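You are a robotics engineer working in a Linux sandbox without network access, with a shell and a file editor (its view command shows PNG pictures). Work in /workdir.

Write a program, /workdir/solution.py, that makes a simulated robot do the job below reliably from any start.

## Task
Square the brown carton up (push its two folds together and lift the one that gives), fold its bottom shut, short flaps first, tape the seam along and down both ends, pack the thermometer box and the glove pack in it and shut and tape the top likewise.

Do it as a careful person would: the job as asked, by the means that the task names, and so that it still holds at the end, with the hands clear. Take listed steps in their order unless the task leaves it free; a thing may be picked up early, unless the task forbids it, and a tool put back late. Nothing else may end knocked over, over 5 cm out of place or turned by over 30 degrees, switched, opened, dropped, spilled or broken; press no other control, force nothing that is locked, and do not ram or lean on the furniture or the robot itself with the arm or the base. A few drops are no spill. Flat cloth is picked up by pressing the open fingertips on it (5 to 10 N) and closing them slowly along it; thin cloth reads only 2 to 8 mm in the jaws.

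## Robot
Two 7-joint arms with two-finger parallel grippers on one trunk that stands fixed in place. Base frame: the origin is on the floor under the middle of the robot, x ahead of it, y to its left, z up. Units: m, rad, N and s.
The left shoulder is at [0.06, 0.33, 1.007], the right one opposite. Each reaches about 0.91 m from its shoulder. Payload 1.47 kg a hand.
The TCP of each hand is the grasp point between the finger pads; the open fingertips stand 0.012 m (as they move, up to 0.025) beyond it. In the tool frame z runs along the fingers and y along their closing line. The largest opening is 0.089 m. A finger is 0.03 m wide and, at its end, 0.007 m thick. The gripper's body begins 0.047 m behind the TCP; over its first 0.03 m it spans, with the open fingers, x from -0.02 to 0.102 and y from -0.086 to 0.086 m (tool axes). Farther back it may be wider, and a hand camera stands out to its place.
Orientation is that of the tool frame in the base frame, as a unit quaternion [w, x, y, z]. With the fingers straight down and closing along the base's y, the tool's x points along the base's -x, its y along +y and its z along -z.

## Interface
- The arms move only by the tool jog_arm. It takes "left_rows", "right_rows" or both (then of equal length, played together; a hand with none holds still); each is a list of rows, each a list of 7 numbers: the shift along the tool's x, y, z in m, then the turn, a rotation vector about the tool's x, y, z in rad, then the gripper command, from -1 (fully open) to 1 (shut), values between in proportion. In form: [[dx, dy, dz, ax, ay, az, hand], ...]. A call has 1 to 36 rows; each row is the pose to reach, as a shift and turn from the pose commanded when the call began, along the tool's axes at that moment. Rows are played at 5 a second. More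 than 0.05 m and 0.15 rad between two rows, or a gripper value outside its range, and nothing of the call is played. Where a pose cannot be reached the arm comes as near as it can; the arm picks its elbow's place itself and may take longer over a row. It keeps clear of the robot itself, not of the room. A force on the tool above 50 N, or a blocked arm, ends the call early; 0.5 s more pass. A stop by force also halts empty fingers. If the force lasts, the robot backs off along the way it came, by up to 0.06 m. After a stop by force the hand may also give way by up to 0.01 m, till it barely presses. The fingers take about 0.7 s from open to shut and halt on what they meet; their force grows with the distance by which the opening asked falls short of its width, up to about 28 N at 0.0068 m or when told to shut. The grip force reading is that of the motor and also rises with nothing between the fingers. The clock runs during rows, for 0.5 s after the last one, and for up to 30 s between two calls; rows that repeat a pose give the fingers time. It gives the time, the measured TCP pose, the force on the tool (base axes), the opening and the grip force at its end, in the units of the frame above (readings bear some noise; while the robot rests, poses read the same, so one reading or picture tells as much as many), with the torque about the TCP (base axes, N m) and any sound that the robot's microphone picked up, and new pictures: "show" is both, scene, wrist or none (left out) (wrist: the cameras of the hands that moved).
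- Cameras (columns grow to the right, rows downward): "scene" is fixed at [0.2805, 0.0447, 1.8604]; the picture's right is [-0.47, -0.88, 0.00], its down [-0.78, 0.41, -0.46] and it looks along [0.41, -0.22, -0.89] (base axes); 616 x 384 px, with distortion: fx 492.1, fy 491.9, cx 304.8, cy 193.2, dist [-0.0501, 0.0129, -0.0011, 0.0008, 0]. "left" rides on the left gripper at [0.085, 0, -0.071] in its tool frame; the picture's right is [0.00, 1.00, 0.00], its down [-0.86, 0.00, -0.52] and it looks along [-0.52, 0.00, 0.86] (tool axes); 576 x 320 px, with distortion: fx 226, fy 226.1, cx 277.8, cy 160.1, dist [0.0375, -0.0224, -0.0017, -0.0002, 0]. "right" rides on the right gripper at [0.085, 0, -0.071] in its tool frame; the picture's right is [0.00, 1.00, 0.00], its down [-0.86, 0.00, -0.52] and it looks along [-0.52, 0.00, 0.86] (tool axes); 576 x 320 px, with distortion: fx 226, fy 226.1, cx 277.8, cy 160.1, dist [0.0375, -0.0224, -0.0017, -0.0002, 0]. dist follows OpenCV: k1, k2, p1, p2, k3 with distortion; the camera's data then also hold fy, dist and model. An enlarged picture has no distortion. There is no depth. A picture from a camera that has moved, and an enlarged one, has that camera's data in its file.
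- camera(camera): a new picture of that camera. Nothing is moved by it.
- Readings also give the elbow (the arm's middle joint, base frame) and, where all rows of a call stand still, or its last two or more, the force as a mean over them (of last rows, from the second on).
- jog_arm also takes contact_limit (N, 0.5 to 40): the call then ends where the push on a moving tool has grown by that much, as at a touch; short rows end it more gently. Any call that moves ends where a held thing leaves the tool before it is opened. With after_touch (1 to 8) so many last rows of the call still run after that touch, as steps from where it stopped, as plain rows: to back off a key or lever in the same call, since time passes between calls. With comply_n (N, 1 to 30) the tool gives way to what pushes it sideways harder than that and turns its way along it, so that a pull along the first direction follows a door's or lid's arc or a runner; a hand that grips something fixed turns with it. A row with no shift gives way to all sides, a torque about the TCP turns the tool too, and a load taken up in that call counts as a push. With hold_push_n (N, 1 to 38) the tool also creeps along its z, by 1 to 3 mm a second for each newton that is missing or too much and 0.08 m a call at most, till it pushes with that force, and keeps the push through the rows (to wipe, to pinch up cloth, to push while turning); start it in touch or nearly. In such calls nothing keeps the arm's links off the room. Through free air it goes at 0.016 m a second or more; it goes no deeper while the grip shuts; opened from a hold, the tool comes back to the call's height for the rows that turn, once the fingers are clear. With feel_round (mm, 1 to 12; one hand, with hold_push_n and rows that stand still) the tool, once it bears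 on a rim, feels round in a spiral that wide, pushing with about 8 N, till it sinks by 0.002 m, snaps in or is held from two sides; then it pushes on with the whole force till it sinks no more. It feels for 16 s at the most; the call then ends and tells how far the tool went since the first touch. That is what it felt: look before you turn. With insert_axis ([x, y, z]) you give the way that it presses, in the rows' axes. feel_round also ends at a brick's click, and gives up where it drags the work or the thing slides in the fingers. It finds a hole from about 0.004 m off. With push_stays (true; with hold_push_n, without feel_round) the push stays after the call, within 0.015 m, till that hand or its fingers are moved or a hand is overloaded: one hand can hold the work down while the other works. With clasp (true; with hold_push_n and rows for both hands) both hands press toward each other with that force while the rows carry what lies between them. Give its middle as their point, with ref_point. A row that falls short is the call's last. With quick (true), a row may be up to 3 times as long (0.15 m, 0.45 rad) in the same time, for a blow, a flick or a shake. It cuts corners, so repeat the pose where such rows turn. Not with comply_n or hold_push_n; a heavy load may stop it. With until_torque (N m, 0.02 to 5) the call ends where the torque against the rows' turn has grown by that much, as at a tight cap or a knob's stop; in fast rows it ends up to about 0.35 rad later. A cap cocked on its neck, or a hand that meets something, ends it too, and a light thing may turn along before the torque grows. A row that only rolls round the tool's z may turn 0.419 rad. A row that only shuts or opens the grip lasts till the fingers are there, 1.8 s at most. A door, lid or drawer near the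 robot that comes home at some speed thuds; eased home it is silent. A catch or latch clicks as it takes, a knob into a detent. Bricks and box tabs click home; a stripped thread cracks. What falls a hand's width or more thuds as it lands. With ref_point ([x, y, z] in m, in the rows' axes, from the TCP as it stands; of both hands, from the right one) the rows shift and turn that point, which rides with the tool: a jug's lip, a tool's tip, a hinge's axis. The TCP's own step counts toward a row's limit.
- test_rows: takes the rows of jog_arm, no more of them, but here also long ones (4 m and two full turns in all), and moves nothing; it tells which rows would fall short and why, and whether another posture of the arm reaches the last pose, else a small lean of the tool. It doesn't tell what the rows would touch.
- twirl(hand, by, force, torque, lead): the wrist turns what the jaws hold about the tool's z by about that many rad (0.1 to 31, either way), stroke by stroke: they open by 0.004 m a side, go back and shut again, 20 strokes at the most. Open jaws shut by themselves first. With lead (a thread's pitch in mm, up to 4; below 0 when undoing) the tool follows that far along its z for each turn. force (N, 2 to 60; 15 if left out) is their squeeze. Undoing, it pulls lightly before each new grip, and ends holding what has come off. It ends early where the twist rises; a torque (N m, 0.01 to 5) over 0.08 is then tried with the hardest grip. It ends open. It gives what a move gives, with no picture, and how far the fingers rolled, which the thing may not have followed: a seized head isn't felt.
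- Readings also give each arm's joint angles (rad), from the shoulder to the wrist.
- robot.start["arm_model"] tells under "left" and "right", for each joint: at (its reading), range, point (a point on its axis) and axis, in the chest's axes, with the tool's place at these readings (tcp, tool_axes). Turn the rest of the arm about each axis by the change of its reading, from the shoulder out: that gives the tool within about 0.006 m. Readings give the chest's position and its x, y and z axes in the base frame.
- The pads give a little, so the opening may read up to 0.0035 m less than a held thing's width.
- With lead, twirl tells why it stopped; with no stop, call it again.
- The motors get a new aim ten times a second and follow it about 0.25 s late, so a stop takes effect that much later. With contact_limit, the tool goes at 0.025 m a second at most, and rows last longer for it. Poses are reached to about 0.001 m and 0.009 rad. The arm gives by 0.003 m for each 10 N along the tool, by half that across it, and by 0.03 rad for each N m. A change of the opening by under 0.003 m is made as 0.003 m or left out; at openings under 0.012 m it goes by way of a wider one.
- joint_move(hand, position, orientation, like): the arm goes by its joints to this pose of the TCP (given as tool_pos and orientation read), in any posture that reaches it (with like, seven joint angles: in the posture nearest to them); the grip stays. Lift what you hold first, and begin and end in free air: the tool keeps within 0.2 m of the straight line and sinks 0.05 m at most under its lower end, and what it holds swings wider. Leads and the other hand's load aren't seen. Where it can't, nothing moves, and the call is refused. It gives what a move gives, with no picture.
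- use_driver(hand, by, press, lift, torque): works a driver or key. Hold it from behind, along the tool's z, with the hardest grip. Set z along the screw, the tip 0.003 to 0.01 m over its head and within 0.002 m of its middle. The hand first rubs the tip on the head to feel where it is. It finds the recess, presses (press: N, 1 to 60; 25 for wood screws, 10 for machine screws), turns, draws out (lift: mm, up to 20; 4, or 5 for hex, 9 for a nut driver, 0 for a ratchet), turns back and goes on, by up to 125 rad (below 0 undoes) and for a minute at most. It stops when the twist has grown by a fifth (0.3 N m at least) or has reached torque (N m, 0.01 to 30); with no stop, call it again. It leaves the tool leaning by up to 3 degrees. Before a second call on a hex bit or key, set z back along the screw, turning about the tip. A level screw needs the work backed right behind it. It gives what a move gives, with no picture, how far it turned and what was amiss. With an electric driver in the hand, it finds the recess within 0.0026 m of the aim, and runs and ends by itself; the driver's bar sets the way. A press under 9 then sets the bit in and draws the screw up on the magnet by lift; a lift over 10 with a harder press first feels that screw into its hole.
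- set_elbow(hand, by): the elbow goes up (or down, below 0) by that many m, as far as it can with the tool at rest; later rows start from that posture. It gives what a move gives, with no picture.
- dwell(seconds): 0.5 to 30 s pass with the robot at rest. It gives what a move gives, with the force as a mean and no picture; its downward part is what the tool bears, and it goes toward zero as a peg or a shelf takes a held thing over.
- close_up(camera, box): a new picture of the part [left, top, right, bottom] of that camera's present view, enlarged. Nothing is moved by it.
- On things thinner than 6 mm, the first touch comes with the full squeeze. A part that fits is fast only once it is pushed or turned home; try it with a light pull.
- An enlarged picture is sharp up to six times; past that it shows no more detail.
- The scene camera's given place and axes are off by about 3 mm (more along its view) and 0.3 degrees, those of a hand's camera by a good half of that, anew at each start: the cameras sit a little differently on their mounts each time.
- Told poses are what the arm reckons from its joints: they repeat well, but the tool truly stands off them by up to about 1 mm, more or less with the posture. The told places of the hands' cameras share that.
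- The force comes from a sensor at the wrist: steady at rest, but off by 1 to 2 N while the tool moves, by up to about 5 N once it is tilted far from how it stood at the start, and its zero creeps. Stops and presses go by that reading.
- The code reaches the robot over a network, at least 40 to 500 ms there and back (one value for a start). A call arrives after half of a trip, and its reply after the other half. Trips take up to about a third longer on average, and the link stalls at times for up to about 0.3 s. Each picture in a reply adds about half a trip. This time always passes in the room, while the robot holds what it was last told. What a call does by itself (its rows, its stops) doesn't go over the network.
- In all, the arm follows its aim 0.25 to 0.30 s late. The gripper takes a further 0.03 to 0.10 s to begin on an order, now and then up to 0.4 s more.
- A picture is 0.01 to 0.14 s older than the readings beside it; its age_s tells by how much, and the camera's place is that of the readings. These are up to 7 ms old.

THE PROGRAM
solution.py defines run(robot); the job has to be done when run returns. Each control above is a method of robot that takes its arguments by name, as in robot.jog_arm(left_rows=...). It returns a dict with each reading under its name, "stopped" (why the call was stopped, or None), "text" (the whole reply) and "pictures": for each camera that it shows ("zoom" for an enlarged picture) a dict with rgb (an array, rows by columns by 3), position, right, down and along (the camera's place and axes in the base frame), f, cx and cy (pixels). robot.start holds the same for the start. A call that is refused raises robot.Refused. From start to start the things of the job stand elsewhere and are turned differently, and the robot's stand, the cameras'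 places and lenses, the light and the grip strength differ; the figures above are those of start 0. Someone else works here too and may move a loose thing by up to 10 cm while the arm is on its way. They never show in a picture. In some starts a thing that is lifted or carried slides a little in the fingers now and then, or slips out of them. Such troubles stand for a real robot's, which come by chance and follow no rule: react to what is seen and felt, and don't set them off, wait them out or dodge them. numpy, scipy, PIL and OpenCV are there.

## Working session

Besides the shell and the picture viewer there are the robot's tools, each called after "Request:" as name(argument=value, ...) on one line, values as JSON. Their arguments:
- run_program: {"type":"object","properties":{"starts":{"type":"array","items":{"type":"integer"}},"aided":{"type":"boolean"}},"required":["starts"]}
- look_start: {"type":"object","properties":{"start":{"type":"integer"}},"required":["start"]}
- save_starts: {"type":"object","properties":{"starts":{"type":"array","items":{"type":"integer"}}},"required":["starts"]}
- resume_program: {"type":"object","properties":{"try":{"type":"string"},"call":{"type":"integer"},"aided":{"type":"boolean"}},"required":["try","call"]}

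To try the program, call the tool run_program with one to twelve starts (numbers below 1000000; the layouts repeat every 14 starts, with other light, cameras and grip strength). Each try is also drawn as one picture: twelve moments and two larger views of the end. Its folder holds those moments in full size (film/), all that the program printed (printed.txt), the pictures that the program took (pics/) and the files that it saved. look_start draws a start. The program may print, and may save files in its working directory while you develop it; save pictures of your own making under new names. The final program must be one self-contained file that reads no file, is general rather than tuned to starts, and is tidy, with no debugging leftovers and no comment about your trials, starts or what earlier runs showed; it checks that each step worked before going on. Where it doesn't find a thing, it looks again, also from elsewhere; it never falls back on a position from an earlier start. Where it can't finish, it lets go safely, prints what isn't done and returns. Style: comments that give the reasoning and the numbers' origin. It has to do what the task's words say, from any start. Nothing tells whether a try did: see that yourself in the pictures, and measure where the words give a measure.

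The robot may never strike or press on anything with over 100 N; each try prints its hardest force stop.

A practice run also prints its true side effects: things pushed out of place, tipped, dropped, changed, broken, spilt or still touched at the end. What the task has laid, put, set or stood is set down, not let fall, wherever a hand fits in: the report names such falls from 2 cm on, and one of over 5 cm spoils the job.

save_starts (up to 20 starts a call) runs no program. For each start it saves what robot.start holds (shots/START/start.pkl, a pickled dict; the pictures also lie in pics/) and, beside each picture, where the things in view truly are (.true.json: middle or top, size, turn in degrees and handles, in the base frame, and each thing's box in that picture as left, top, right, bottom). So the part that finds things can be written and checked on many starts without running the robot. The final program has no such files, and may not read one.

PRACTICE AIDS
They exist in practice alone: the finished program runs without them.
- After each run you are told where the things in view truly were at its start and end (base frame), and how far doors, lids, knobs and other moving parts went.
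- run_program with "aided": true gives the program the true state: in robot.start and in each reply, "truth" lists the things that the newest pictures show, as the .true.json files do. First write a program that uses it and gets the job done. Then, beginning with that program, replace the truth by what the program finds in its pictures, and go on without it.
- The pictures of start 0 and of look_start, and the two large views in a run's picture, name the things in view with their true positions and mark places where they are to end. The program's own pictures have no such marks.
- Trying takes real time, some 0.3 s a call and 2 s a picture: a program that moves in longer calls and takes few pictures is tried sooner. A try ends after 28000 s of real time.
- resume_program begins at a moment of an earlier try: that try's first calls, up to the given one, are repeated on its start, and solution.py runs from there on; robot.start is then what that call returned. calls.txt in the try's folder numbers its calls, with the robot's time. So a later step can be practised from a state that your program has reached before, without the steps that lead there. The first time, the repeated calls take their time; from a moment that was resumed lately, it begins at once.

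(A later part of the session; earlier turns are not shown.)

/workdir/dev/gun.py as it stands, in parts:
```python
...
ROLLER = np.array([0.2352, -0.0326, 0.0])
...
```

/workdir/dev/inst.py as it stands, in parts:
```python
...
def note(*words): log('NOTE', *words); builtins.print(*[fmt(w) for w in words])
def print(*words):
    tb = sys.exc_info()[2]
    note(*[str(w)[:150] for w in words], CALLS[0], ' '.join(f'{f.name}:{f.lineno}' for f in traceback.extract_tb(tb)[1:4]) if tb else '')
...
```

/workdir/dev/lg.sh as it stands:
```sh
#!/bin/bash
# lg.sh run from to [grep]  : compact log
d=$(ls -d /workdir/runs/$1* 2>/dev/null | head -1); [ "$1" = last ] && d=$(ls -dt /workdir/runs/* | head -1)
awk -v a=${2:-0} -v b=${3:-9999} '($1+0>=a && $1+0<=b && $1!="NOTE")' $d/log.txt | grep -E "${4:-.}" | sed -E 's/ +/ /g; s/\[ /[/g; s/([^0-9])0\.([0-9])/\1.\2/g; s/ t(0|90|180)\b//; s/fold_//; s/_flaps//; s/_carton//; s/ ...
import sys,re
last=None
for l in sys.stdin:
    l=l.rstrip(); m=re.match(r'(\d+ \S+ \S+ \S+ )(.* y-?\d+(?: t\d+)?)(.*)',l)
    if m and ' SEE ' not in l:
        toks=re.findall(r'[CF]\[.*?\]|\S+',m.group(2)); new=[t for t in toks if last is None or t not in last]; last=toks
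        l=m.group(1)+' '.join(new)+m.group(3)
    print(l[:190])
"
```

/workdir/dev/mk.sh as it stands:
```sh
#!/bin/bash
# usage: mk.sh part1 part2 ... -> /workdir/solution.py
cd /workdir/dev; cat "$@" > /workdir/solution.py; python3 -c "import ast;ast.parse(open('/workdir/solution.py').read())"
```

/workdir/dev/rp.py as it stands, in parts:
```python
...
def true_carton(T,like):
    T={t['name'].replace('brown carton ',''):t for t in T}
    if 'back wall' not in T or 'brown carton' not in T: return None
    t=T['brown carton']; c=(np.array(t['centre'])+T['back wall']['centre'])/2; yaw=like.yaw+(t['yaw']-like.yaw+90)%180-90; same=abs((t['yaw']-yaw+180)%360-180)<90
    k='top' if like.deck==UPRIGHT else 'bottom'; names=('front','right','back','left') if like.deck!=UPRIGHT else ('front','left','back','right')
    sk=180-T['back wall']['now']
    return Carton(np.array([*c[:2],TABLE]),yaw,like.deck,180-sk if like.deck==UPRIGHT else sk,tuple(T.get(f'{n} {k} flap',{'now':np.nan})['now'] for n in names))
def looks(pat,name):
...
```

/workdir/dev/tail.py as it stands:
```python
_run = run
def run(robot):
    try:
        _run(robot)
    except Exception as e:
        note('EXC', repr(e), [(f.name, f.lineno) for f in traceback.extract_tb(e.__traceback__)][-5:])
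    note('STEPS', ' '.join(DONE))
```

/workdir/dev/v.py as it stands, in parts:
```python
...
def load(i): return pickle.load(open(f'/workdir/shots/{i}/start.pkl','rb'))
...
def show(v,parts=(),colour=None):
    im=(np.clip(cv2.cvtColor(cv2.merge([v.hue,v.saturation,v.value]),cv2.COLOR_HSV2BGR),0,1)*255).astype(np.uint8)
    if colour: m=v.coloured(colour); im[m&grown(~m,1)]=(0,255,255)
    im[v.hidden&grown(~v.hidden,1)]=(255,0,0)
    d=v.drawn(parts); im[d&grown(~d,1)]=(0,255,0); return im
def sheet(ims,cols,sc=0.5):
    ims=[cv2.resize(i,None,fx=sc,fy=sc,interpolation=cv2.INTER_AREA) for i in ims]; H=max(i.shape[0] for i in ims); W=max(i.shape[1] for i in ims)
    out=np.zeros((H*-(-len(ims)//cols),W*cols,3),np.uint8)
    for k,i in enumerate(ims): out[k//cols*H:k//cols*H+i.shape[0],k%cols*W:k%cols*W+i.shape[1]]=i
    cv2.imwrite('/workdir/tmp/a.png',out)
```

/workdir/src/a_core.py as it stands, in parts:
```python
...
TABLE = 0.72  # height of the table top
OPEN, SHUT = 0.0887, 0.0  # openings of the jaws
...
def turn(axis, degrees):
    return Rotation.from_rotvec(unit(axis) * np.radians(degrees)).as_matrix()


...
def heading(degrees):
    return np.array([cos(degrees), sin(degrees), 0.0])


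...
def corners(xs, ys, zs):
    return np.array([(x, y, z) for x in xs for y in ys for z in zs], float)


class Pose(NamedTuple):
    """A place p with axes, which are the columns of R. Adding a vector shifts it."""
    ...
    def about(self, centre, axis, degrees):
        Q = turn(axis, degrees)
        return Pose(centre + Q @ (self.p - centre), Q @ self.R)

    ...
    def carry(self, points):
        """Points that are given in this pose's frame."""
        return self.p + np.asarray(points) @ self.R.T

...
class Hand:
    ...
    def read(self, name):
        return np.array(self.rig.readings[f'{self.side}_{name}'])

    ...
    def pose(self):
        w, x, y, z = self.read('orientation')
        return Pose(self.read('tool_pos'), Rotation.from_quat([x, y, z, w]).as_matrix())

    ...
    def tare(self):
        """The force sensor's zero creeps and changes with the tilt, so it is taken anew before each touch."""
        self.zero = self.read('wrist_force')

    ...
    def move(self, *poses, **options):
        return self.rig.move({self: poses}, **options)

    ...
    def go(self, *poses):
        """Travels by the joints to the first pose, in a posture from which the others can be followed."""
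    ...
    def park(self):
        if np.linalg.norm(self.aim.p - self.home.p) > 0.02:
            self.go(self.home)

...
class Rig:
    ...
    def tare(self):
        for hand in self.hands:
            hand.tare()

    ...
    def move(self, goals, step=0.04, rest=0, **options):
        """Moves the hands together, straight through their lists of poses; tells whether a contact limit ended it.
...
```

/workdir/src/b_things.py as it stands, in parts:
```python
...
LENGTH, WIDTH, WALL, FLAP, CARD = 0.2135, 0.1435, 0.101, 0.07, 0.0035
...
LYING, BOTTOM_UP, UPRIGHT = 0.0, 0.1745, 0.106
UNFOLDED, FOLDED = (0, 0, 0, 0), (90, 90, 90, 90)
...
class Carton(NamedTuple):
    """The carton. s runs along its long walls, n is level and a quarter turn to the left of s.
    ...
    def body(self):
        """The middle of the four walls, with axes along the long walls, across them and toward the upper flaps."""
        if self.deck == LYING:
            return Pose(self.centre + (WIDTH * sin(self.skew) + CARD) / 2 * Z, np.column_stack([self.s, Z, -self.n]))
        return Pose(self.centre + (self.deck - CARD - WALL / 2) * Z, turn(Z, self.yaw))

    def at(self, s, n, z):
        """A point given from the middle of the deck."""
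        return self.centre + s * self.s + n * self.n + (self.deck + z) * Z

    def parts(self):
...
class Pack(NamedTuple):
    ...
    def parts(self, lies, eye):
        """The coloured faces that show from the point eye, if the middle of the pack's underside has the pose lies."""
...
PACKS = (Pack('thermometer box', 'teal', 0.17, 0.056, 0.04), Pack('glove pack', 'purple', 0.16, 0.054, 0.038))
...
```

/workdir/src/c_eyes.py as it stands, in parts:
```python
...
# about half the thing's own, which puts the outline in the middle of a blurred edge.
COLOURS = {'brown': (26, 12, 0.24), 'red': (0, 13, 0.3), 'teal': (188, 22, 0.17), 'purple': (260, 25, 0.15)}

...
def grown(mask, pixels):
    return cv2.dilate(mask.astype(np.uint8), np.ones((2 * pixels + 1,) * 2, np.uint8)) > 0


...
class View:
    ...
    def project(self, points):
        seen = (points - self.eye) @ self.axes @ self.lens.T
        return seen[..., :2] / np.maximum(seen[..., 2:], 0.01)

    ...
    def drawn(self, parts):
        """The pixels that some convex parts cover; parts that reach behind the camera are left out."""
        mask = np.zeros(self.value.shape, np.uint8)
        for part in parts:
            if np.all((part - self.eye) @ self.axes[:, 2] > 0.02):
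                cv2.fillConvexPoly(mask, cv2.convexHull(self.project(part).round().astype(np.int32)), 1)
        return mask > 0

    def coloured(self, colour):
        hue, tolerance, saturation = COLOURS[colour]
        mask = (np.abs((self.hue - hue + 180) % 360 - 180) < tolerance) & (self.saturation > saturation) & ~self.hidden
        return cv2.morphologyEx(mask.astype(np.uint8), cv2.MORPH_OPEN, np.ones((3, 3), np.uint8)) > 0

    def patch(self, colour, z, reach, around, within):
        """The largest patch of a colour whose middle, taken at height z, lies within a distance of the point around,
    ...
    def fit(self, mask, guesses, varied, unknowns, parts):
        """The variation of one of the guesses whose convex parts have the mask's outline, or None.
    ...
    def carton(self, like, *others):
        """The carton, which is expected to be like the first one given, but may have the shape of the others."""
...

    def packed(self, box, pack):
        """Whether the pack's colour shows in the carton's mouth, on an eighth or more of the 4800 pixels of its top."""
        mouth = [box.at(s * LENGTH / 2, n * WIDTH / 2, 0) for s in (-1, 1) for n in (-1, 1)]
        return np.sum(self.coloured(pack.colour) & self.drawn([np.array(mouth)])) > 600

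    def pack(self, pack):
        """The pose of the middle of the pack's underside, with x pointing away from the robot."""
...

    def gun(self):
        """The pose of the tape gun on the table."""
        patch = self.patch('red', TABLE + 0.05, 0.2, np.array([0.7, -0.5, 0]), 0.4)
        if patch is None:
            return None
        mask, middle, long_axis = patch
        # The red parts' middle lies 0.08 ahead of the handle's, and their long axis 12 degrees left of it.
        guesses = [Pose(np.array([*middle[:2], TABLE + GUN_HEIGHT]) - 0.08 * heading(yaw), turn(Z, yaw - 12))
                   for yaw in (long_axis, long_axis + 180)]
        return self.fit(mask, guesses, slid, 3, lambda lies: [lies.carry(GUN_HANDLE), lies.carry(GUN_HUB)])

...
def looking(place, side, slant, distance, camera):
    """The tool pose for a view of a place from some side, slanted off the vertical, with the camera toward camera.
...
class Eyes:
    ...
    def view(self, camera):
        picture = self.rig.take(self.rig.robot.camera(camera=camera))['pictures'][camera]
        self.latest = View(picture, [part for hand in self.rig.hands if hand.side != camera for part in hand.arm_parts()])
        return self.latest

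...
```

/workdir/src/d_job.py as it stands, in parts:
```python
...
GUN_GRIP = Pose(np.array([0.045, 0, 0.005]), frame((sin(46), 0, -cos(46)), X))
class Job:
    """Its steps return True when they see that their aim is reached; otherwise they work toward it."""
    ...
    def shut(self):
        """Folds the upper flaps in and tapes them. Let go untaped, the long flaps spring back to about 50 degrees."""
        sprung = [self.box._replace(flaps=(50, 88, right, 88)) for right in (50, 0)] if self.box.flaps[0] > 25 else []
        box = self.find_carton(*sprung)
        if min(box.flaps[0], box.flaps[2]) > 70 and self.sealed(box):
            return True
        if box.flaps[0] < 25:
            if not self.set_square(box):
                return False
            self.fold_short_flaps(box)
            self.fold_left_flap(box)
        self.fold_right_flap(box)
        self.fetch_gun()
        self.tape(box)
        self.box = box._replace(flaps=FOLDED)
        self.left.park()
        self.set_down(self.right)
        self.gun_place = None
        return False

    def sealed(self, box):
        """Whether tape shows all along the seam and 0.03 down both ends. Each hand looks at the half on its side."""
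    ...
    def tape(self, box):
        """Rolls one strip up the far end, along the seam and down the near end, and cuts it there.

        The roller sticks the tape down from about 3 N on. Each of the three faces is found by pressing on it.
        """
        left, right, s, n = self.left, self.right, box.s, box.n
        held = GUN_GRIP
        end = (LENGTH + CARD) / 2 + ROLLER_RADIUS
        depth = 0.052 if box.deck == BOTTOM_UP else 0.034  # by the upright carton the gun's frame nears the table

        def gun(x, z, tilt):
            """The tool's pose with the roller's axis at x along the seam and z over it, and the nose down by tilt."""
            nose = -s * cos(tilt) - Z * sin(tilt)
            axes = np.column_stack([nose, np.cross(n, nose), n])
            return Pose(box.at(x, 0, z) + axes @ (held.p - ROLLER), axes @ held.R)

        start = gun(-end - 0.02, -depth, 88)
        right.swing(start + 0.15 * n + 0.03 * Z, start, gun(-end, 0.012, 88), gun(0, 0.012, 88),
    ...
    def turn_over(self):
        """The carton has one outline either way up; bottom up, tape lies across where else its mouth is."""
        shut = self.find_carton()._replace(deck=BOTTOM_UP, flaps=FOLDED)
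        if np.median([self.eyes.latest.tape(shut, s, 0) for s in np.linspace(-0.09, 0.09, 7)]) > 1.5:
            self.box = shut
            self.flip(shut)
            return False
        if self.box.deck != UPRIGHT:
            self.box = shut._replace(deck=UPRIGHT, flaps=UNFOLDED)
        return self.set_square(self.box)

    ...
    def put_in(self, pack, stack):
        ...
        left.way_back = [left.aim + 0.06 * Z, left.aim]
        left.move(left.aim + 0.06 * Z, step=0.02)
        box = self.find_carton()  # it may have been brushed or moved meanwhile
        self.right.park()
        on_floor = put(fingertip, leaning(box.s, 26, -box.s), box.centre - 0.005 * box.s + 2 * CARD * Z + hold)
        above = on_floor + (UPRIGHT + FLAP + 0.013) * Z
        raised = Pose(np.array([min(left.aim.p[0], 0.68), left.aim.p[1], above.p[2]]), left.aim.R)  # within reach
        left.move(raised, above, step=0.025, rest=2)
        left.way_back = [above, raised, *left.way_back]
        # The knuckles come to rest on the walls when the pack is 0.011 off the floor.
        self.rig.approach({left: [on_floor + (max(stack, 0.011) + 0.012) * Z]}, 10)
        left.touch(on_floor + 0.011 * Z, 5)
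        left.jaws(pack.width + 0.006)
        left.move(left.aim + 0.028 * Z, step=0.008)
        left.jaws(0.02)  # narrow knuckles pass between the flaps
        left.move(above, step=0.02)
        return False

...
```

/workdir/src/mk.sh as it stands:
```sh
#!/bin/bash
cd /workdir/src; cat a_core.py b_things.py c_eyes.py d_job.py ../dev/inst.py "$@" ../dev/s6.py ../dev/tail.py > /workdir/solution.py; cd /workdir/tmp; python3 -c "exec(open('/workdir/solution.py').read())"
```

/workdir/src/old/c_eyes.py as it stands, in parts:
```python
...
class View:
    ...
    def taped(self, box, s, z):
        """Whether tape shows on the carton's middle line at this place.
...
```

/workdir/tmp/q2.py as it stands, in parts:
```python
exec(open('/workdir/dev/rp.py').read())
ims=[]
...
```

View /workdir/tmp/a.png

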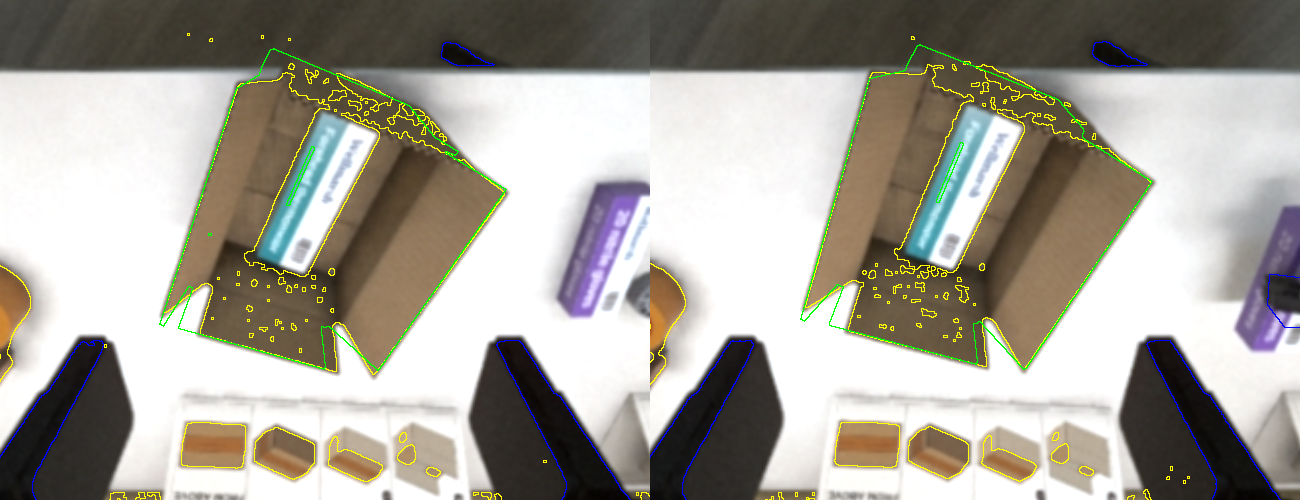

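```bash
cd /workdir; nproc; cat > dev/v7.py <<'E'
exec(open('/workdir/dev/rp.py').read())
from multiprocessing import Pool
L=[x for x in looks(sys.argv[1],'carton') if x[3][0].deck!=LYING and true_carton(x[5],x[3][0]) is not None]
def one(i):
    tag,cam,mk,a,k,T=L[i]; v=mk(); like=a[0]; t=true_carton(T,like)
    if like.deck==UPRIGHT:   # start from an unbiased belief
        a=[like._replace(centre=t.centre+[.004,.004,0],flaps=tuple(np.round(np.nan_to_num(t.flaps)/24)*24) if t.flaps[0]<20 else like.flaps),*a[1:]] if len(sys.argv)>2 else a
    b=v.carton(*a)
    if b is None: return tag,cam,like.deck,like.flaps[0],99,99,99,99
    return tag,cam,like.deck,like.flaps[0],1000*np.linalg.norm(b.centre-t.centre),abs(b.yaw-t.yaw),abs(b.skew-t.skew),np.nanmax(np.abs(np.r_[0,np.array(b.flaps)-t.flaps]))
with Pool(4) as p: R=p.map(one,range(len(L)))
for name,sel in (('bottom open',lambda r:r[2]==BOTTOM_UP and r[3]<25),('bottom shut',lambda r:r[2]==BOTTOM_UP and r[3]>=25),('up straight',lambda r:r[2]==UPRIGHT and -10<r[3]<25),('up spread',lambda r:r[2]==UPRIGHT and r[3]<=-10),('up shut',lambda r:r[2]==UPRIGHT and r[3]>=25)):
    E=np.array([r[4:] for r in R if sel(r)]); print(name,len(E),'med',np.median(E,0).round(1),'p90',np.percentile(E,90,axis=0).round(1),'max',E.max(0).round(1))
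print([(r[0][4:].replace('start',''),round(r[4]),round(r[7])) for r in sorted(R,key=lambda r:-r[4])[:14]])
E
time python3 dev/v7.py 052,054
cat > tmp/q3.py <<'E'
exec(open('/workdir/dev/rp.py').read())
seen=set()
for tag,cam,mk,a,k,T in looks('052,053,054','carton'):
    run=tag.split(':')[0]; like=a[0]; t=true_carton(T,like)
    if like.deck!=UPRIGHT or run in seen or t is None or t.flaps[0]>-10 or np.isnan(t.flaps).any(): continue
    seen.add(run); v=mk(); d=v.drawn(t.parts()); inner=~grown(~d,5)
    dark=inner&(v.value<np.percentile(v.value[inner],25))&(v.value>.13); light=inner&(v.value>np.percentile(v.value[inner],60))&(v.saturation>.2)&(v.hue<60)
    floor=v.drawn([corners((.38,.46),(-.4,0),[TABLE])])&~grown(d,6)&~v.hidden
    q=lambda m:'h%s s%s v%.2f'%(np.percentile(v.hue[m],[5,50,95]).round().astype(int),np.percentile(v.saturation[m],[5,50,95]).round(2),np.median(v.value[m]))
    print(run[4:],'dark',q(dark),'light',q(light),'floor',q(floor) if floor.any() else '')
E
python3 tmp/q3.py
```

```text
2
bottom open 50 med [2.4 0.3 0.9 2. ] p90 [4.2 0.9 1.7 5.8] max [ 8.   1.1  2.3 22. ]
bottom shut 45 med [2.8 0.3 1.4 7.3] p90 [ 4.5  1.   2.5 27. ] max [99. 99. 99. 99.]
up straight 22 med [2.3 0.1 2.3 2.8] p90 [ 4.   0.6  5.9 17.9] max [25.3  1.   6.3 20.7]
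up spread 54 med [2.7 0.3 0.6 1.9] p90 [15.3  0.7  1.3 16.7] max [99. 99. 99. 99.]
up shut 33 med [2.9 0.2 0.4 0.6] p90 [4.7 0.6 1.  4.8] max [5.9 1.  2.  7.2]
[('98:16', 99, 99), ('98:28', 99, 99), ('104:19', 25, 21), ('104:24', 19, 26), ('104:30', 18, 22), ('104:28', 17, 20), ('104:27', 16, 17), ('104:29', 16, 19), ('104:23', 13, 11), ('98:24', 13, 15), ('104:18', 9, 9), ('100:8', 8, 9), ('110:18', 7, 13), ('100:9', 7, 15)]
start4 dark h[29 32 35] s[0.32 0.37 0.54] v0.33 light h[31 32 33] s[0.33 0.35 0.39] v0.55 floor h[41 48 59] s[0.07 0.16 0.23] v0.27
start3 dark h[30 32 36] s[0.36 0.43 0.53] v0.28 light h[31 32 33] s[0.35 0.36 0.39] v0.55 floor h[41 46 54] s[0.08 0.19 0.25] v0.26
start5 dark h[29 32 36] s[0.33 0.39 0.54] v0.33 light h[30 32 34] s[0.34 0.36 0.39] v0.54 floor h[38 45 54] s[0.08 0.11 0.23] v0.41
start100 dark h[30 33 38] s[0.26 0.34 0.44] v0.30 light h[31 32 34] s[0.31 0.34 0.38] v0.50 floor h[45 52 63] s[0.06 0.13 0.18] v0.29
start104 dark h[31 35 40] s[0.33 0.38 0.48] v0.31 light h[30 32 33] s[0.35 0.38 0.4 ] v0.56 floor h[40 46 55] s[0.08 0.19 0.26] v0.26
start105 dark h[31 33 36] s[0.32 0.4  0.51] v0.28 light h[31 32 33] s[0.34 0.35 0.39] v0.52 floor h[42 47 56] s[0.07 0.17 0.25] v0.25
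start106 dark h[31 34 38] s[0.32 0.35 0.46] v0.36 light h[30 31 32] s[0.35 0.37 0.39] v0.65 floor h[40 45 52] s[0.08 0.16 0.22] v0.33
start107 dark h[32 35 39] s[0.31 0.34 0.46] v0.34 light h[31 32 34] s[0.33 0.36 0.38] v0.60 floor h[42 47 54] s[0.08 0.11 0.24] v0.46
start108 dark h[30 33 37] s[0.33 0.38 0.49] v0.25 light h[31 32 34] s[0.34 0.36 0.39] v0.50 floor h[38 44 53] s[0.07 0.21 0.28] v0.23
start109 dark h[30 33 39] s[0.28 0.36 0.48] v0.31 light h[30 32 33] s[0.34 0.37 0.4 ] v0.52 floor h[39 44 50] s[0.09 0.17 0.23] v0.32
start110 dark h[30 32 36] s[0.34 0.39 0.53] v0.34 light h[31 32 33] s[0.35 0.37 0.4 ] v0.53 floor h[44 49 56] s[0.09 0.15 0.21] v0.33
start98 dark h[32 34 39] s[0.3  0.37 0.47] v0.32 light h[32 33 34] s[0.34 0.36 0.4 ] v0.53 floor h[43 47 53] s[0.1  0.19 0.25] v0.33
start99 dark h[31 33 38] s[0.29 0.36 0.49] v0.33 light h[31 32 33] s[0.34 0.36 0.4 ] v0.53 floor h[41 45 52] s[0.09 0.18 0.25] v0.33
real	1m56.019s
user	3m41.059s
sys	0m3.589s
```

```bash
cd /workdir; sed -i "s/'brown': (26, 12, 0.24)/'brown': (28, 15, 0.25)/" src/c_eyes.py; python3 dev/v7.py 052,054; cat > tmp/q2.py <<'E'
exec(open('/workdir/dev/rp.py').read())
ims=[]
for want in sys.argv[1].split(','):
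  run,n=want.split(':')
  for tag,cam,mk,a,k,T in looks(run,'carton'):
    if tag==want:
        v=mk(); b=v.carton(*a); t=true_carton(T,a[0]); im=show(v,(b or a[0]).parts(),'brown'); c=v.project(a[0].body.p).astype(int); x0,y0=max(0,c[0]-300),max(0,c[1]-250); ims.append(im[y0:y0+500,x0:x0+600]); print(tag,b and (b.centre-t.centre,np.round(b.flaps)),np.round(a[0].flaps),t and t.flaps)
sheet(ims,4,.6)
E
python3 tmp/q2.py 054_start98:16,054_start98:28,054_start104:19,054_start100:8
```

```text
bottom open 50 med [3.  0.4 1.2 2.1] p90 [ 4.7  0.9  1.9 14. ] max [99. 99. 99. 99.]
bottom shut 45 med [3.5 0.4 2.  7.6] p90 [14.2  1.9  8.1 28.7] max [99. 99. 99. 99.]
up straight 22 med [2.5 0.3 2.7 2.5] p90 [ 3.7  0.6  5.  15.7] max [27.3  1.2  6.  23.8]
up spread 54 med [2.9 0.3 0.8 2.2] p90 [5.4 0.5 2.1 6. ] max [11.3  0.8  2.6  8.2]
up shut 33 med [3.3 0.3 0.5 0.8] p90 [5.5 1.  2.6 9. ] max [99. 99. 99. 99.]
[('4:14', 99, 99), ('4:32', 99, 99), ('105:14', 99, 99), ('105:34', 99, 99), ('107:16', 99, 99), ('108:8', 99, 99), ('108:10', 99, 99), ('108:15', 99, 99), ('108:35', 99, 99), ('108:18', 27, 24), ('108:6', 18, 12), ('108:17', 15, 11), ('108:14', 13, 9), ('99:28', 11, 4)]
054_start98:16 (array([0.002, 0.001, 0.   ]), array([63., 90., 90., 90.])) [84. 90. 90. 90.] (90.3, 89.9, 90.1, 89.9)
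054_start98:28 (array([-0.001, -0.005,  0.   ]), array([-27.,  -2., -20.,   2.])) [-47.  -4. -10.   6.] (-22.5, -0.8, -24.1, -0.0)
054_start104:19 (array([ 0.001, -0.001,  0.   ]), array([ 4., -2.,  2.,  4.])) [ 4. -8. -0.  9.] (0.2, 0.0, 0.1, -0.0)
054_start100:8 (array([ 0.006, -0.003,  0.   ]), array([  3.,  -0.,  -2., -11.])) [ 3. -1. -2.  2.] (1.4, -0.2, -1.3, 0.0)
```

View /workdir/tmp/a.png

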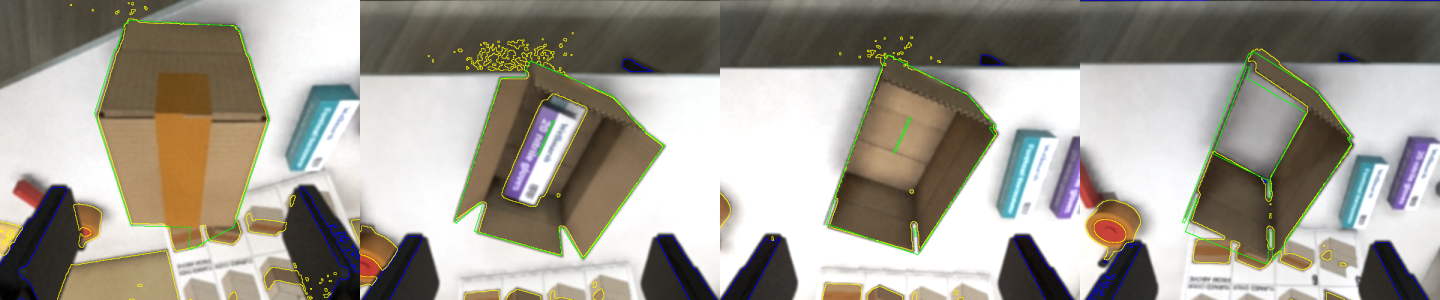

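```bash
cd /workdir; cat > tmp/q4.py <<'E'
exec(open('/workdir/dev/rp.py').read())
D=[]
for i,(tag,cam,mk,a,k,T) in enumerate(looks('052,053,054','carton')):
    like=a[0]; t=true_carton(T,like) if like.deck!=LYING else None
    if t is None or np.isnan(t.flaps).any() or i%2: continue
    v=mk(); d=v.drawn(t.parts()); inner=~grown(~d,6)&~v.hidden
    if abs(v.eye[2]-1.22)>.08 and abs(v.eye[2]-1.29)>.08: continue
    for p in PACKS: inner&=~grown(v.coloured(p.colour),35)
    inner&=v.value<.45
    floor=v.drawn([corners((.3,.47),(-.5,.1),[TABLE])])&grown(d,60)&~grown(d,8)&~v.hidden
    if floor.sum()<500 or inner.sum()<500: continue
    s=cv2.GaussianBlur(v.rgb,(0,0),2.0)
    f=lambda im,m:np.c_[(im[m][:,0]-im[m][:,1])/im[m][:,0],(im[m][:,1]-im[m][:,2])/im[m][:,0],im[m][:,0]][::7]
    D.append((tag,f(v.rgb,inner),f(v.rgb,floor),f(s,inner),f(s,floor)))
pickle.dump(D,open('/workdir/tmp/col.pkl','wb'))
E
python3 tmp/q4.py; cat > tmp/q5.py <<'E'
import pickle,numpy as np,cv2
D=pickle.load(open('/workdir/tmp/col.pkl','rb')); print(len(D))
ims=[]
for k in (1,3):
    im=np.zeros((400,500,3),np.float32)
    for d in D:
        for c,P in ((2,d[k]),(1,d[k+1])):
            u=np.clip((P[:,0]*1600+50).astype(int),0,499); v=np.clip((399-P[:,1]*1000).astype(int),0,399); np.add.at(im[:,:,c],(v,u),1/len(P))
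    im=np.clip(np.log1p(im*300)*55,0,255); im[:,50::80]+=40; im[399::-50]+=40; ims.append(np.clip(im,0,255))
    res=[]
    for w in (0,.1,.2,.3,.5,-.1,-.2):
        for th in np.arange(.03,.25,.005):
            e=np.array([(np.mean(d[k][:,0]+w*d[k][:,1]<th),np.mean(d[k+1][:,0]+w*d[k+1][:,1]>th)) for d in D]); res.append((np.sqrt((e**2).mean()),w,round(th,3),e.max(0).round(3)))
    for w in (0,.1,.2,.3,.5,-.1,-.2): print(k,min((r for r in res if r[1]==w),key=lambda r:r[0]))
cv2.imwrite('/workdir/tmp/a.png',np.hstack(ims).astype(np.uint8))
E
python3 tmp/q5.py
```

```text
98
1 (np.float64(0.011757975840876612), 0, np.float64(0.11), array([0.063, 0.062]))
1 (np.float64(0.010419081308808401), 0.1, np.float64(0.13), array([0.05 , 0.053]))
1 (np.float64(0.009588218527276713), 0.2, np.float64(0.15), array([0.044, 0.051]))
1 (np.float64(0.01031559219990868), 0.3, np.float64(0.17), array([0.066, 0.053]))
1 (np.float64(0.013101978492759367), 0.5, np.float64(0.21), array([0.103, 0.061]))
1 (np.float64(0.014662661190150335), -0.1, np.float64(0.09), array([0.093, 0.073]))
1 (np.float64(0.01886763976067273), -0.2, np.float64(0.07), array([0.12 , 0.089]))
3 (np.float64(0.007214642205554821), 0, np.float64(0.11), array([0.038, 0.015]))
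3 (np.float64(0.006925658640526438), 0.1, np.float64(0.13), array([0.035, 0.016]))
3 (np.float64(0.007728651535653216), 0.2, np.float64(0.15), array([0.038, 0.022]))
3 (np.float64(0.009083210098875999), 0.3, np.float64(0.165), array([0.044, 0.051]))
3 (np.float64(0.011828596510233913), 0.5, np.float64(0.205), array([0.074, 0.069]))
3 (np.float64(0.007722334664162398), -0.1, np.float64(0.085), array([0.027, 0.054]))
3 (np.float64(0.009510520212478913), -0.2, np.float64(0.065), array([0.025, 0.068]))
```

View /workdir/tmp/a.png

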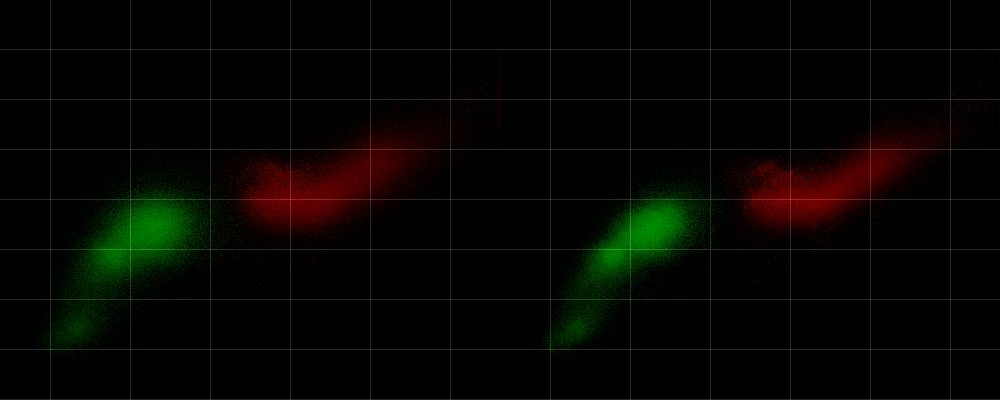

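```bash
cd /workdir; python3 - <<'E'
p='/workdir/src/c_eyes.py'; s=open(p).read()
s=s.replace("'brown': (28, 15, 0.25)","'brown': (30, 16, 0.24)")
s=s.replace('''        mask = (np.abs((self.hue - hue + 180) % 360 - 180) < tolerance) & (self.saturation > saturation) & ~self.hidden
''','''        mask = (np.abs((self.hue - hue + 180) % 360 - 180) < tolerance) & (self.saturation > saturation) & ~self.hidden
        if colour == 'brown':  # green is at most 0.88 of red on card, even in the shade, and at least 0.91 on the floor
            mask &= self.rgb[..., 1] < 0.895 * self.rgb[..., 0]
''')
open(p,'w').write(s)
p='/workdir/dev/v7.py'; s=open(p).read()
s=s.replace("    b=v.carton(*a)\n","    b=v.carton(*a); cam='near' if v.eye[2]<1.15 else cam\n")
s=s.replace("('bottom shut',lambda r:r[2]==BOTTOM_UP and r[3]>=25)","('bottom shut',lambda r:r[2]==BOTTOM_UP and r[3]>=25 and r[1]!='near'),('near',lambda r:r[1]=='near')").replace("r[2]==UPRIGHT and r[3]>=25)","r[2]==UPRIGHT and r[3]>=25 and r[1]!='near')")
open(p,'w').write(s)
E
python3 dev/v7.py 052,054
```

```text
bottom open 50 med [2.6 0.3 0.9 2. ] p90 [4.  0.7 1.6 8.2] max [ 7.   1.3  2.2 22.5]
bottom shut 23 med [2.8 0.2 1.2 7.1] p90 [4.  0.7 3.  8.8] max [4.4 1.1 3.3 9.7]
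near 44 med [2.8 0.4 0.8 5.3] p90 [ 4.5  1.3  1.9 26.6] max [ 5.9  1.8  2.2 29.8]
up straight 22 med [2.2 0.3 2.3 2.7] p90 [ 2.9  0.5  4.5 15.4] max [ 3.8  0.6  5.9 19.4]
up spread 54 med [2.7 0.2 0.6 1.5] p90 [3.7 0.7 1.3 2.9] max [5.3 0.7 1.9 9.6]
up shut 11 med [3.4 0.2 0.2 0.2] p90 [4.7 0.3 1.1 6.2] max [6.  0.6 1.7 7.7]
[('100:8', 7, 14), ('100:9', 6, 23), ('104:36', 6, 1), ('110:18', 6, 13), ('104:29', 5, 3), ('110:37', 5, 0), ('109:15', 5, 7), ('99:34', 5, 3), ('104:28', 5, 2), ('104:31', 5, 8), ('105:33', 5, 0), ('105:7', 5, 2), ('106:35', 5, 0), ('105:6', 4, 1)]
```

```bash
cd /workdir; python3 - <<'E'
p='/workdir/src/c_eyes.py'; s=open(p).read()
s=s.replace('''    def packed(self, box, pack):''','''    def taped(self, box):
        """Whether tape shows on most of the seam."""
        return np.median([self.tape(box, s, 0) for s in np.linspace(-0.09, 0.09, 7)]) > 1.5

    def packed(self, box, pack):''')
s=s.replace('''    def gun(self):''','''    def held_pack(self, pack, lies):
        """The pose of a pack in the jaws, which may have slid along them or tipped in them from the pose lies."""
        def varied(pose, x):
            return pose.about(pose.p + pack.height * Z, pose.R[:, 1], 8 * x[3]) + pose.R @ (x[:3] * [0.02, 0.002, 0.003])

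        patch = self.patch(pack.colour, lies.p[2] + pack.height, 0.1, lies.p, 0.15)
        return patch and self.fit(patch[0], [lies, lies.about(lies.p, Z, 180)], varied, 4,
                                  lambda pose: pack.parts(pose, self.eye))

    def gun(self):''')
open(p,'w').write(s)
p='/workdir/src/d_job.py'; s=open(p).read()
s=s.replace("if min(box.flaps[0], box.flaps[2]) > 70 and self.sealed(box):","if box.flaps[0] > 25 and self.eyes.latest.taped(box) and self.sealed(box):")
s=s.replace("if np.median([self.eyes.latest.tape(shut, s, 0) for s in np.linspace(-0.09, 0.09, 7)]) > 1.5:","if self.eyes.latest.taped(shut):")
s=s.replace("""        depth = 0.052 if box.deck == BOTTOM_UP else 0.034  # by the upright carton the gun's frame nears the table
""","""        depth = 0.052
""")
s=s.replace("""        left.way_back = [above, raised, *left.way_back]
""","""        left.way_back = [above, raised, *left.way_back]
        meant = Pose(above.carry(fingertip) - hold, turn(Z, box.yaw))
        seen = self.eyes.view('left').held_pack(pack, meant)
        note('HELD', seen and ((seen.p - meant.p) @ meant.R, np.degrees(seen.R[2, 0])).__repr__())
""")
open(p,'w').write(s)
E
cat > dev/res.py <<'E'
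# resume support: RES = (first step, deck, flaps, edge)
_jinit = Job.__init__
def jinit(self, robot):
    _jinit(self, robot); FIRST[0] = RES[0]; self.edge = RES[3]
    self.box = Carton(np.array([0.605, -0.19, TABLE]), 154, RES[1], 90, RES[2]); JOB.append(self)
    for h in self.rig.hands: h.tare()
JOB = []; Job.__init__ = jinit
E
cat > tmp/x.py <<'E'
RES = (4, UPRIGHT, (-24, 0, -24, 0), .49)
_stow = Job.stow_gun
def stow(self):
    box = self.box
    for hand, end, side, camera in ((self.right, -1, 0.5 * box.n - box.s, X), (self.left, 1, box.s, box.s)):
        try:
            hand.go(looking(box.at(end * LENGTH / 2, 0, -0.04), side, 50, 0.2, camera)); self.eyes.view(hand.side); hand.park()
        except Trouble as e: note(e)
    self.right.go(looking(np.array([.85, -.2, TABLE]), -X, 35, .3, -X)); self.eyes.view('right')
    return True
Job.stow_gun = stow
E
cd src; ./mk.sh ../dev/res.py ../tmp/x.py; grep -n -E '^ *(24[5-9]|25[0-9]|26[0-9]|27[0-9]|28[0-9]|29[0-9])\b' ../runs/054_start99/calls.txt | cut -c1-60 | grep camera; grep 'DONE pack the th' ../runs/054_start99/log.txt | cut -c1-60; wc -l ../runs/054_start99/calls.txt; head -3 ../runs/054_start99/calls.txt | cut -c1-150
```

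```text
247:247 637.5 s camera
249:249 639.5 s camera
253:253 657.1 s camera
256:256 663.6 s camera
262:262 680.2 s camera
273:273 720.2 s camera
275:275 722.3 s camera
NOTE DONE pack the thermometer box 247 [] bB90 bT-24 fB90 fT
371 ../runs/054_start99/calls.txt
1 1.7 s joint_move
2 4.1 s joint_move
3 4.2 s camera
```

Request:
resume_program(try="054_start99", call=247, aided=true)

```text
start 99: the program ran to its end; ended at 1002 s after 136 calls; force stops 0; side effects: none; picture: runs/055_start99/film.png
truly, at the start (base frame, m): brown carton middle [0.667, -0.218, 0.722], turned -78.0 degrees; thermometer box middle [0.79, -0.027, 0.74], turned 3.0 degrees; brown carton inside top [0.623, -0.227, 0.793], turned -78.0 degrees; glove pack middle [0.735, 0.07, 0.739], turned -7.0 degrees; brown carton back bottom flap middle [0.61, -0.372, 0.731], turned to 0.0 degrees (shut 90.0, open 0.0); brown carton front bottom flap middle [0.582, -0.235, 0.722], turned to 0.0 degrees (shut 90.0, open 0.0); brown carton left bottom flap middle [0.579, -0.2, 0.728], turned to 0.0 degrees (shut 90.0, open 0.0); brown carton back wall middle [0.695, -0.355, 0.731], turned to 178.0 degrees (shut 90.0, open 0.0); brown carton left wall middle [0.66, -0.183, 0.728], turned to 2.0 degrees (shut 90.0, open 0.0); brown carton back top flap middle [0.78, -0.337, 0.731], turned to 0.0 degrees (shut 90.0, open 0.0); brown carton front top flap middle [0.751, -0.2, 0.722], turned to 0.0 degrees (shut 90.0, open 0.0); brown carton left top flap middle [0.74, -0.167, 0.728], turned to 0.0 degrees (shut 90.0, open 0.0); pleated filter middle [0.65, 0.335, 0.731], turned 180.0 degrees; red tape gun middle [0.788, -0.552, 0.749], turned 31.0 degrees; filter cover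 middle [0.745, 0.335, 0.732], turned 180.0 degrees
truly, at the end (base frame, m): brown carton middle [0.63, -0.114, 0.772], turned -22.0 degrees; brown carton back top flap middle [0.592, -0.216, 0.823], turned to 90.1 degrees (shut 90.0, open 0.0); brown carton left top flap middle [0.539, -0.154, 0.819], turned to 89.9 degrees (shut 90.0, open 0.0); brown carton back wall middle [0.578, -0.249, 0.772], turned to 91.3 degrees (shut 90.0, open 0.0); brown carton left wall middle [0.505, -0.141, 0.772], turned to 88.7 degrees (shut 90.0, open 0.0)
truly, parts that move: brown carton back bottom flap turns from 90 (shut) to 0 (open) degrees: 0 at the start, -1.2 to 90.3 on the way, 90 at the end; brown carton front bottom flap turns from 90 (shut) to 0 (open) degrees: 0 at the start, -0.1 to 90.3 on the way, 90 at the end; brown carton left bottom flap turns from 90 (shut) to 0 (open) degrees: 0 at the start, 0 to 93.7 on the way, 89.7 at the end; brown carton back wall turns from 90 (shut) to 0 (open) degrees: 178 at the start, 75.1 to 178 on the way, 91.3 at the end; brown carton left wall turns from 90 (shut) to 0 (open) degrees: 2 at the start, 2 to 104.9 on the way, 88.7 at the end; brown carton back top flap turns from 90 (shut) to 0 (open) degrees: 0 at the start, -51.5 to 90.3 on the way, 90.1 at the end; brown carton front top flap turns from 90 (shut) to 0 (open) degrees: 0 at the start, -48.6 to 90.3 on the way, 90.3 at the end; brown carton left top flap turns from 90 (shut) to 0 (open) degrees: 0 at the start, -0.8 to 92.6 on the way, 89.9 at the end
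HELD None
STEPS 27 127ss 135
```

```bash
cd /workdir; ls runs/055_start99/pics/*.png | xargs -n1 basename | tr '\n' ' '; grep -E 'snap|rip' runs/055_start99/log.txt | cut -c1-45 | head -0; dev/lg.sh 055 60 125 'tape:' | sed -E 's/(Th|Gl|Gun)\([^)]*\)//g' | cut -c1-100; python3 - <<'E'
import cv2,glob,numpy as np
P=sorted(glob.glob('/workdir/runs/055_start99/pics/*.png')); P=[p for p in P if '/000' not in p]
L=[p for p in P if 'left' in p]
ims=[cv2.imread(p) for p in (L[2],P[-3],P[-2],P[-1])]
cv2.imwrite('/workdir/tmp/a.png',np.vstack([np.hstack(ims[:2]),np.hstack(ims[2:])]))
E
```

```text
293_right.png 295_right.png 299_left.png 302_left.png 309_right.png 312_left.png 322_right.png 324_right.png 361_right.png 364_right.png 371_right.png 420_right.png 422_right.png 426_left.png 429_right.png 433_left.png 436_right.png 72 tape:1138 [2,-1,12]41 [0,1,-3]22 bB90 bT89 fB90 fT90 lB90 lT90 rT90 sk89    C[.602 -.182 .772] y-
74 tape:1147 [1,-1,12]41 [-1,1,-3]22 
75 tape:1148 [1,-1,13]41 [0,1,-3]22 
76 tape:1150 [1,-1,13]41 [0,0,0]22 
77 tape:1150 [2,-2,13]41 [-3,0,0]22 
78 tape:1150 [2,-1,13]41 [-4,0,0]22  r
79 tape:1150 [1,-1,13]41 [-5,0,0]22 
80 tape:1150 [2,-1,13]41 [-5,0,-1]22 
81 tape:1152 [1,-2,12]41 [-3,0,2]22  rr
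82 tape:1153 [1,-2,13]41 [0,0,0]22 
83 tape:1155 [1,-2,13]41 [0,0,0]22 
84 tape:1155 [1,-2,12]41 [0,0,7]22 bT90 
85 tape:1155 [1,-2,12]41 [0,0,8]22 
86 tape:1157 [1,-2,12]41 [-1,0,8]22  rr
87 tape:1162 [-1,0,0]40 [-1,0,8]22 
88 tape:1164 [-1,0,0]0 [-1,0,8]22 
89 tape:1165 [0,0,0]0 [-1,0,8]22 
90 tape:1165 [0,0,0]0 [-1,0,8]22 
91 tape:1165 [0,0,0]0 [-1,0,8]22 
92 tape:1165 [-1,0,1]0 [-1,0,8]22 
93 tape:1166 [0,0,1]0 [-1,0,8]22 
94 tape:1168 [1,0,3]0 [-1,0,8]22 
95 tape:1169 [6,-2,12]0 [-1,0,8]22 
96 tape:1169 [8,-2,15]0 [-1,0,8]22 
97 tape:1169 [7,-2,17]0 [-1,0,8]22 
98 tape:1173 [7,-2,16]0 [1,-1,8]22  rrrrr
99 tape:1173 [4,-1,16]0 [4,0,3]22    C[.603 -.182 .772] r
100 tape:1175 [5,-1,16]0 [1,0,1]22 
101 tape:1178 [5,-1,16]0 [0,0,0]22 
102 tape:1178 [5,-1,16]0 [0,0,0]22 
103 tape:1178 [3,-1,15]0 [4,0,0]22   C[.604 -.183 .772] r
104 tape:1178 [1,0,14]0 [5,0,0]22    C[.604 -.184 .772]
105 tape:1178 [1,0,14]0 [5,0,0]22    C[.605 -.184 .772]
106 tape:1180 [0,0,14]0 [4,0,0]22   rsnap, r
107 tape:1181 [-2,0,13]0 [8,1,3]22   snap
108 tape:1182 [-1,0,14]0 [0,0,0]22 
109 tape:1183 [-1,0,14]0 [-1,0,-1]22 
110 tape:1184 [0,0,0]0 [-1,0,-1]22    C[.604 -.182 .772] y-22
```

View /workdir/tmp/a.png

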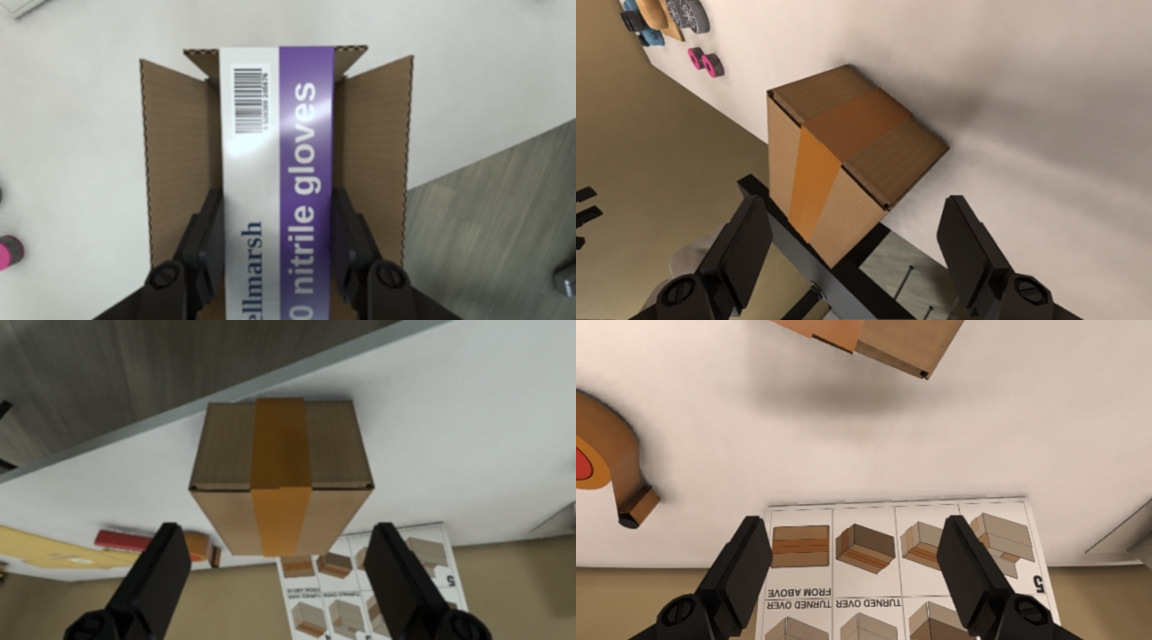

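```bash
cd /workdir; sed -n '350,354p' runs/055_start99/calls.txt; tail -1 runs/055_start99/calls.txt; cat > tmp/x.py <<'E'
RES = (5, UPRIGHT, FOLDED, .49)
def _run2(robot):
    job = Job(robot); right, left = job.right, job.left
    right.opening = SHUT; left.opening = SHUT
    s = heading(156); n = heading(246)
    right.aim = right.pose - 0.005 * s
    for k in range(14):
        right.move(right.aim - 0.004 * Z, step=0.004, rest=2)
        roller = right.pose.carry((ROLLER - GUN_GRIP.p) @ GUN_GRIP.R)
        note(k, round(roller[2] - TABLE - UPRIGHT, 3), np.round([right.read('wrist_force') @ s, right.read('wrist_force')[2]], 1), job.rig.readings.get('heard') or '')
        if k in (3, 13): job.eyes.view('right')
run = _run2
E
cd src; ./mk.sh ../dev/res.py ../tmp/x.py; cat ../dev/gun.py | head -30
```

```text
350 894.1 s jog_arm
351 895.4 s jog_arm
352 896.7 s jog_arm
353 899.4 s jog_arm
354 902.7 s jog_arm
383 1001.8 s joint_move
BETA = np.radians(45)
G_TCP = np.array([0.035, 0, -0.004])
G_R = frame([np.sin(BETA), 0, -np.cos(BETA)], x=X)   # tool axes in gun frame
ROLLER = np.array([0.2352, -0.0326, 0.0])
def gun_R(s, theta):
    th = np.radians(theta); a = -(s*np.cos(th) + Z*np.sin(th)); c = -np.cross(s, Z)
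    return np.column_stack([a, np.cross(c, a), c])
def gun_pose(p, s, theta):
    Rg = gun_R(s, theta)
    return np.asarray(p) + Rg @ (G_TCP - ROLLER), Rg @ G_R
def roller_of(b):
    p, R = b.pose('right'); return p + R @ G_R.T @ (ROLLER - G_TCP)
def find(b, name):
    return truth(b.last).get(name)
```

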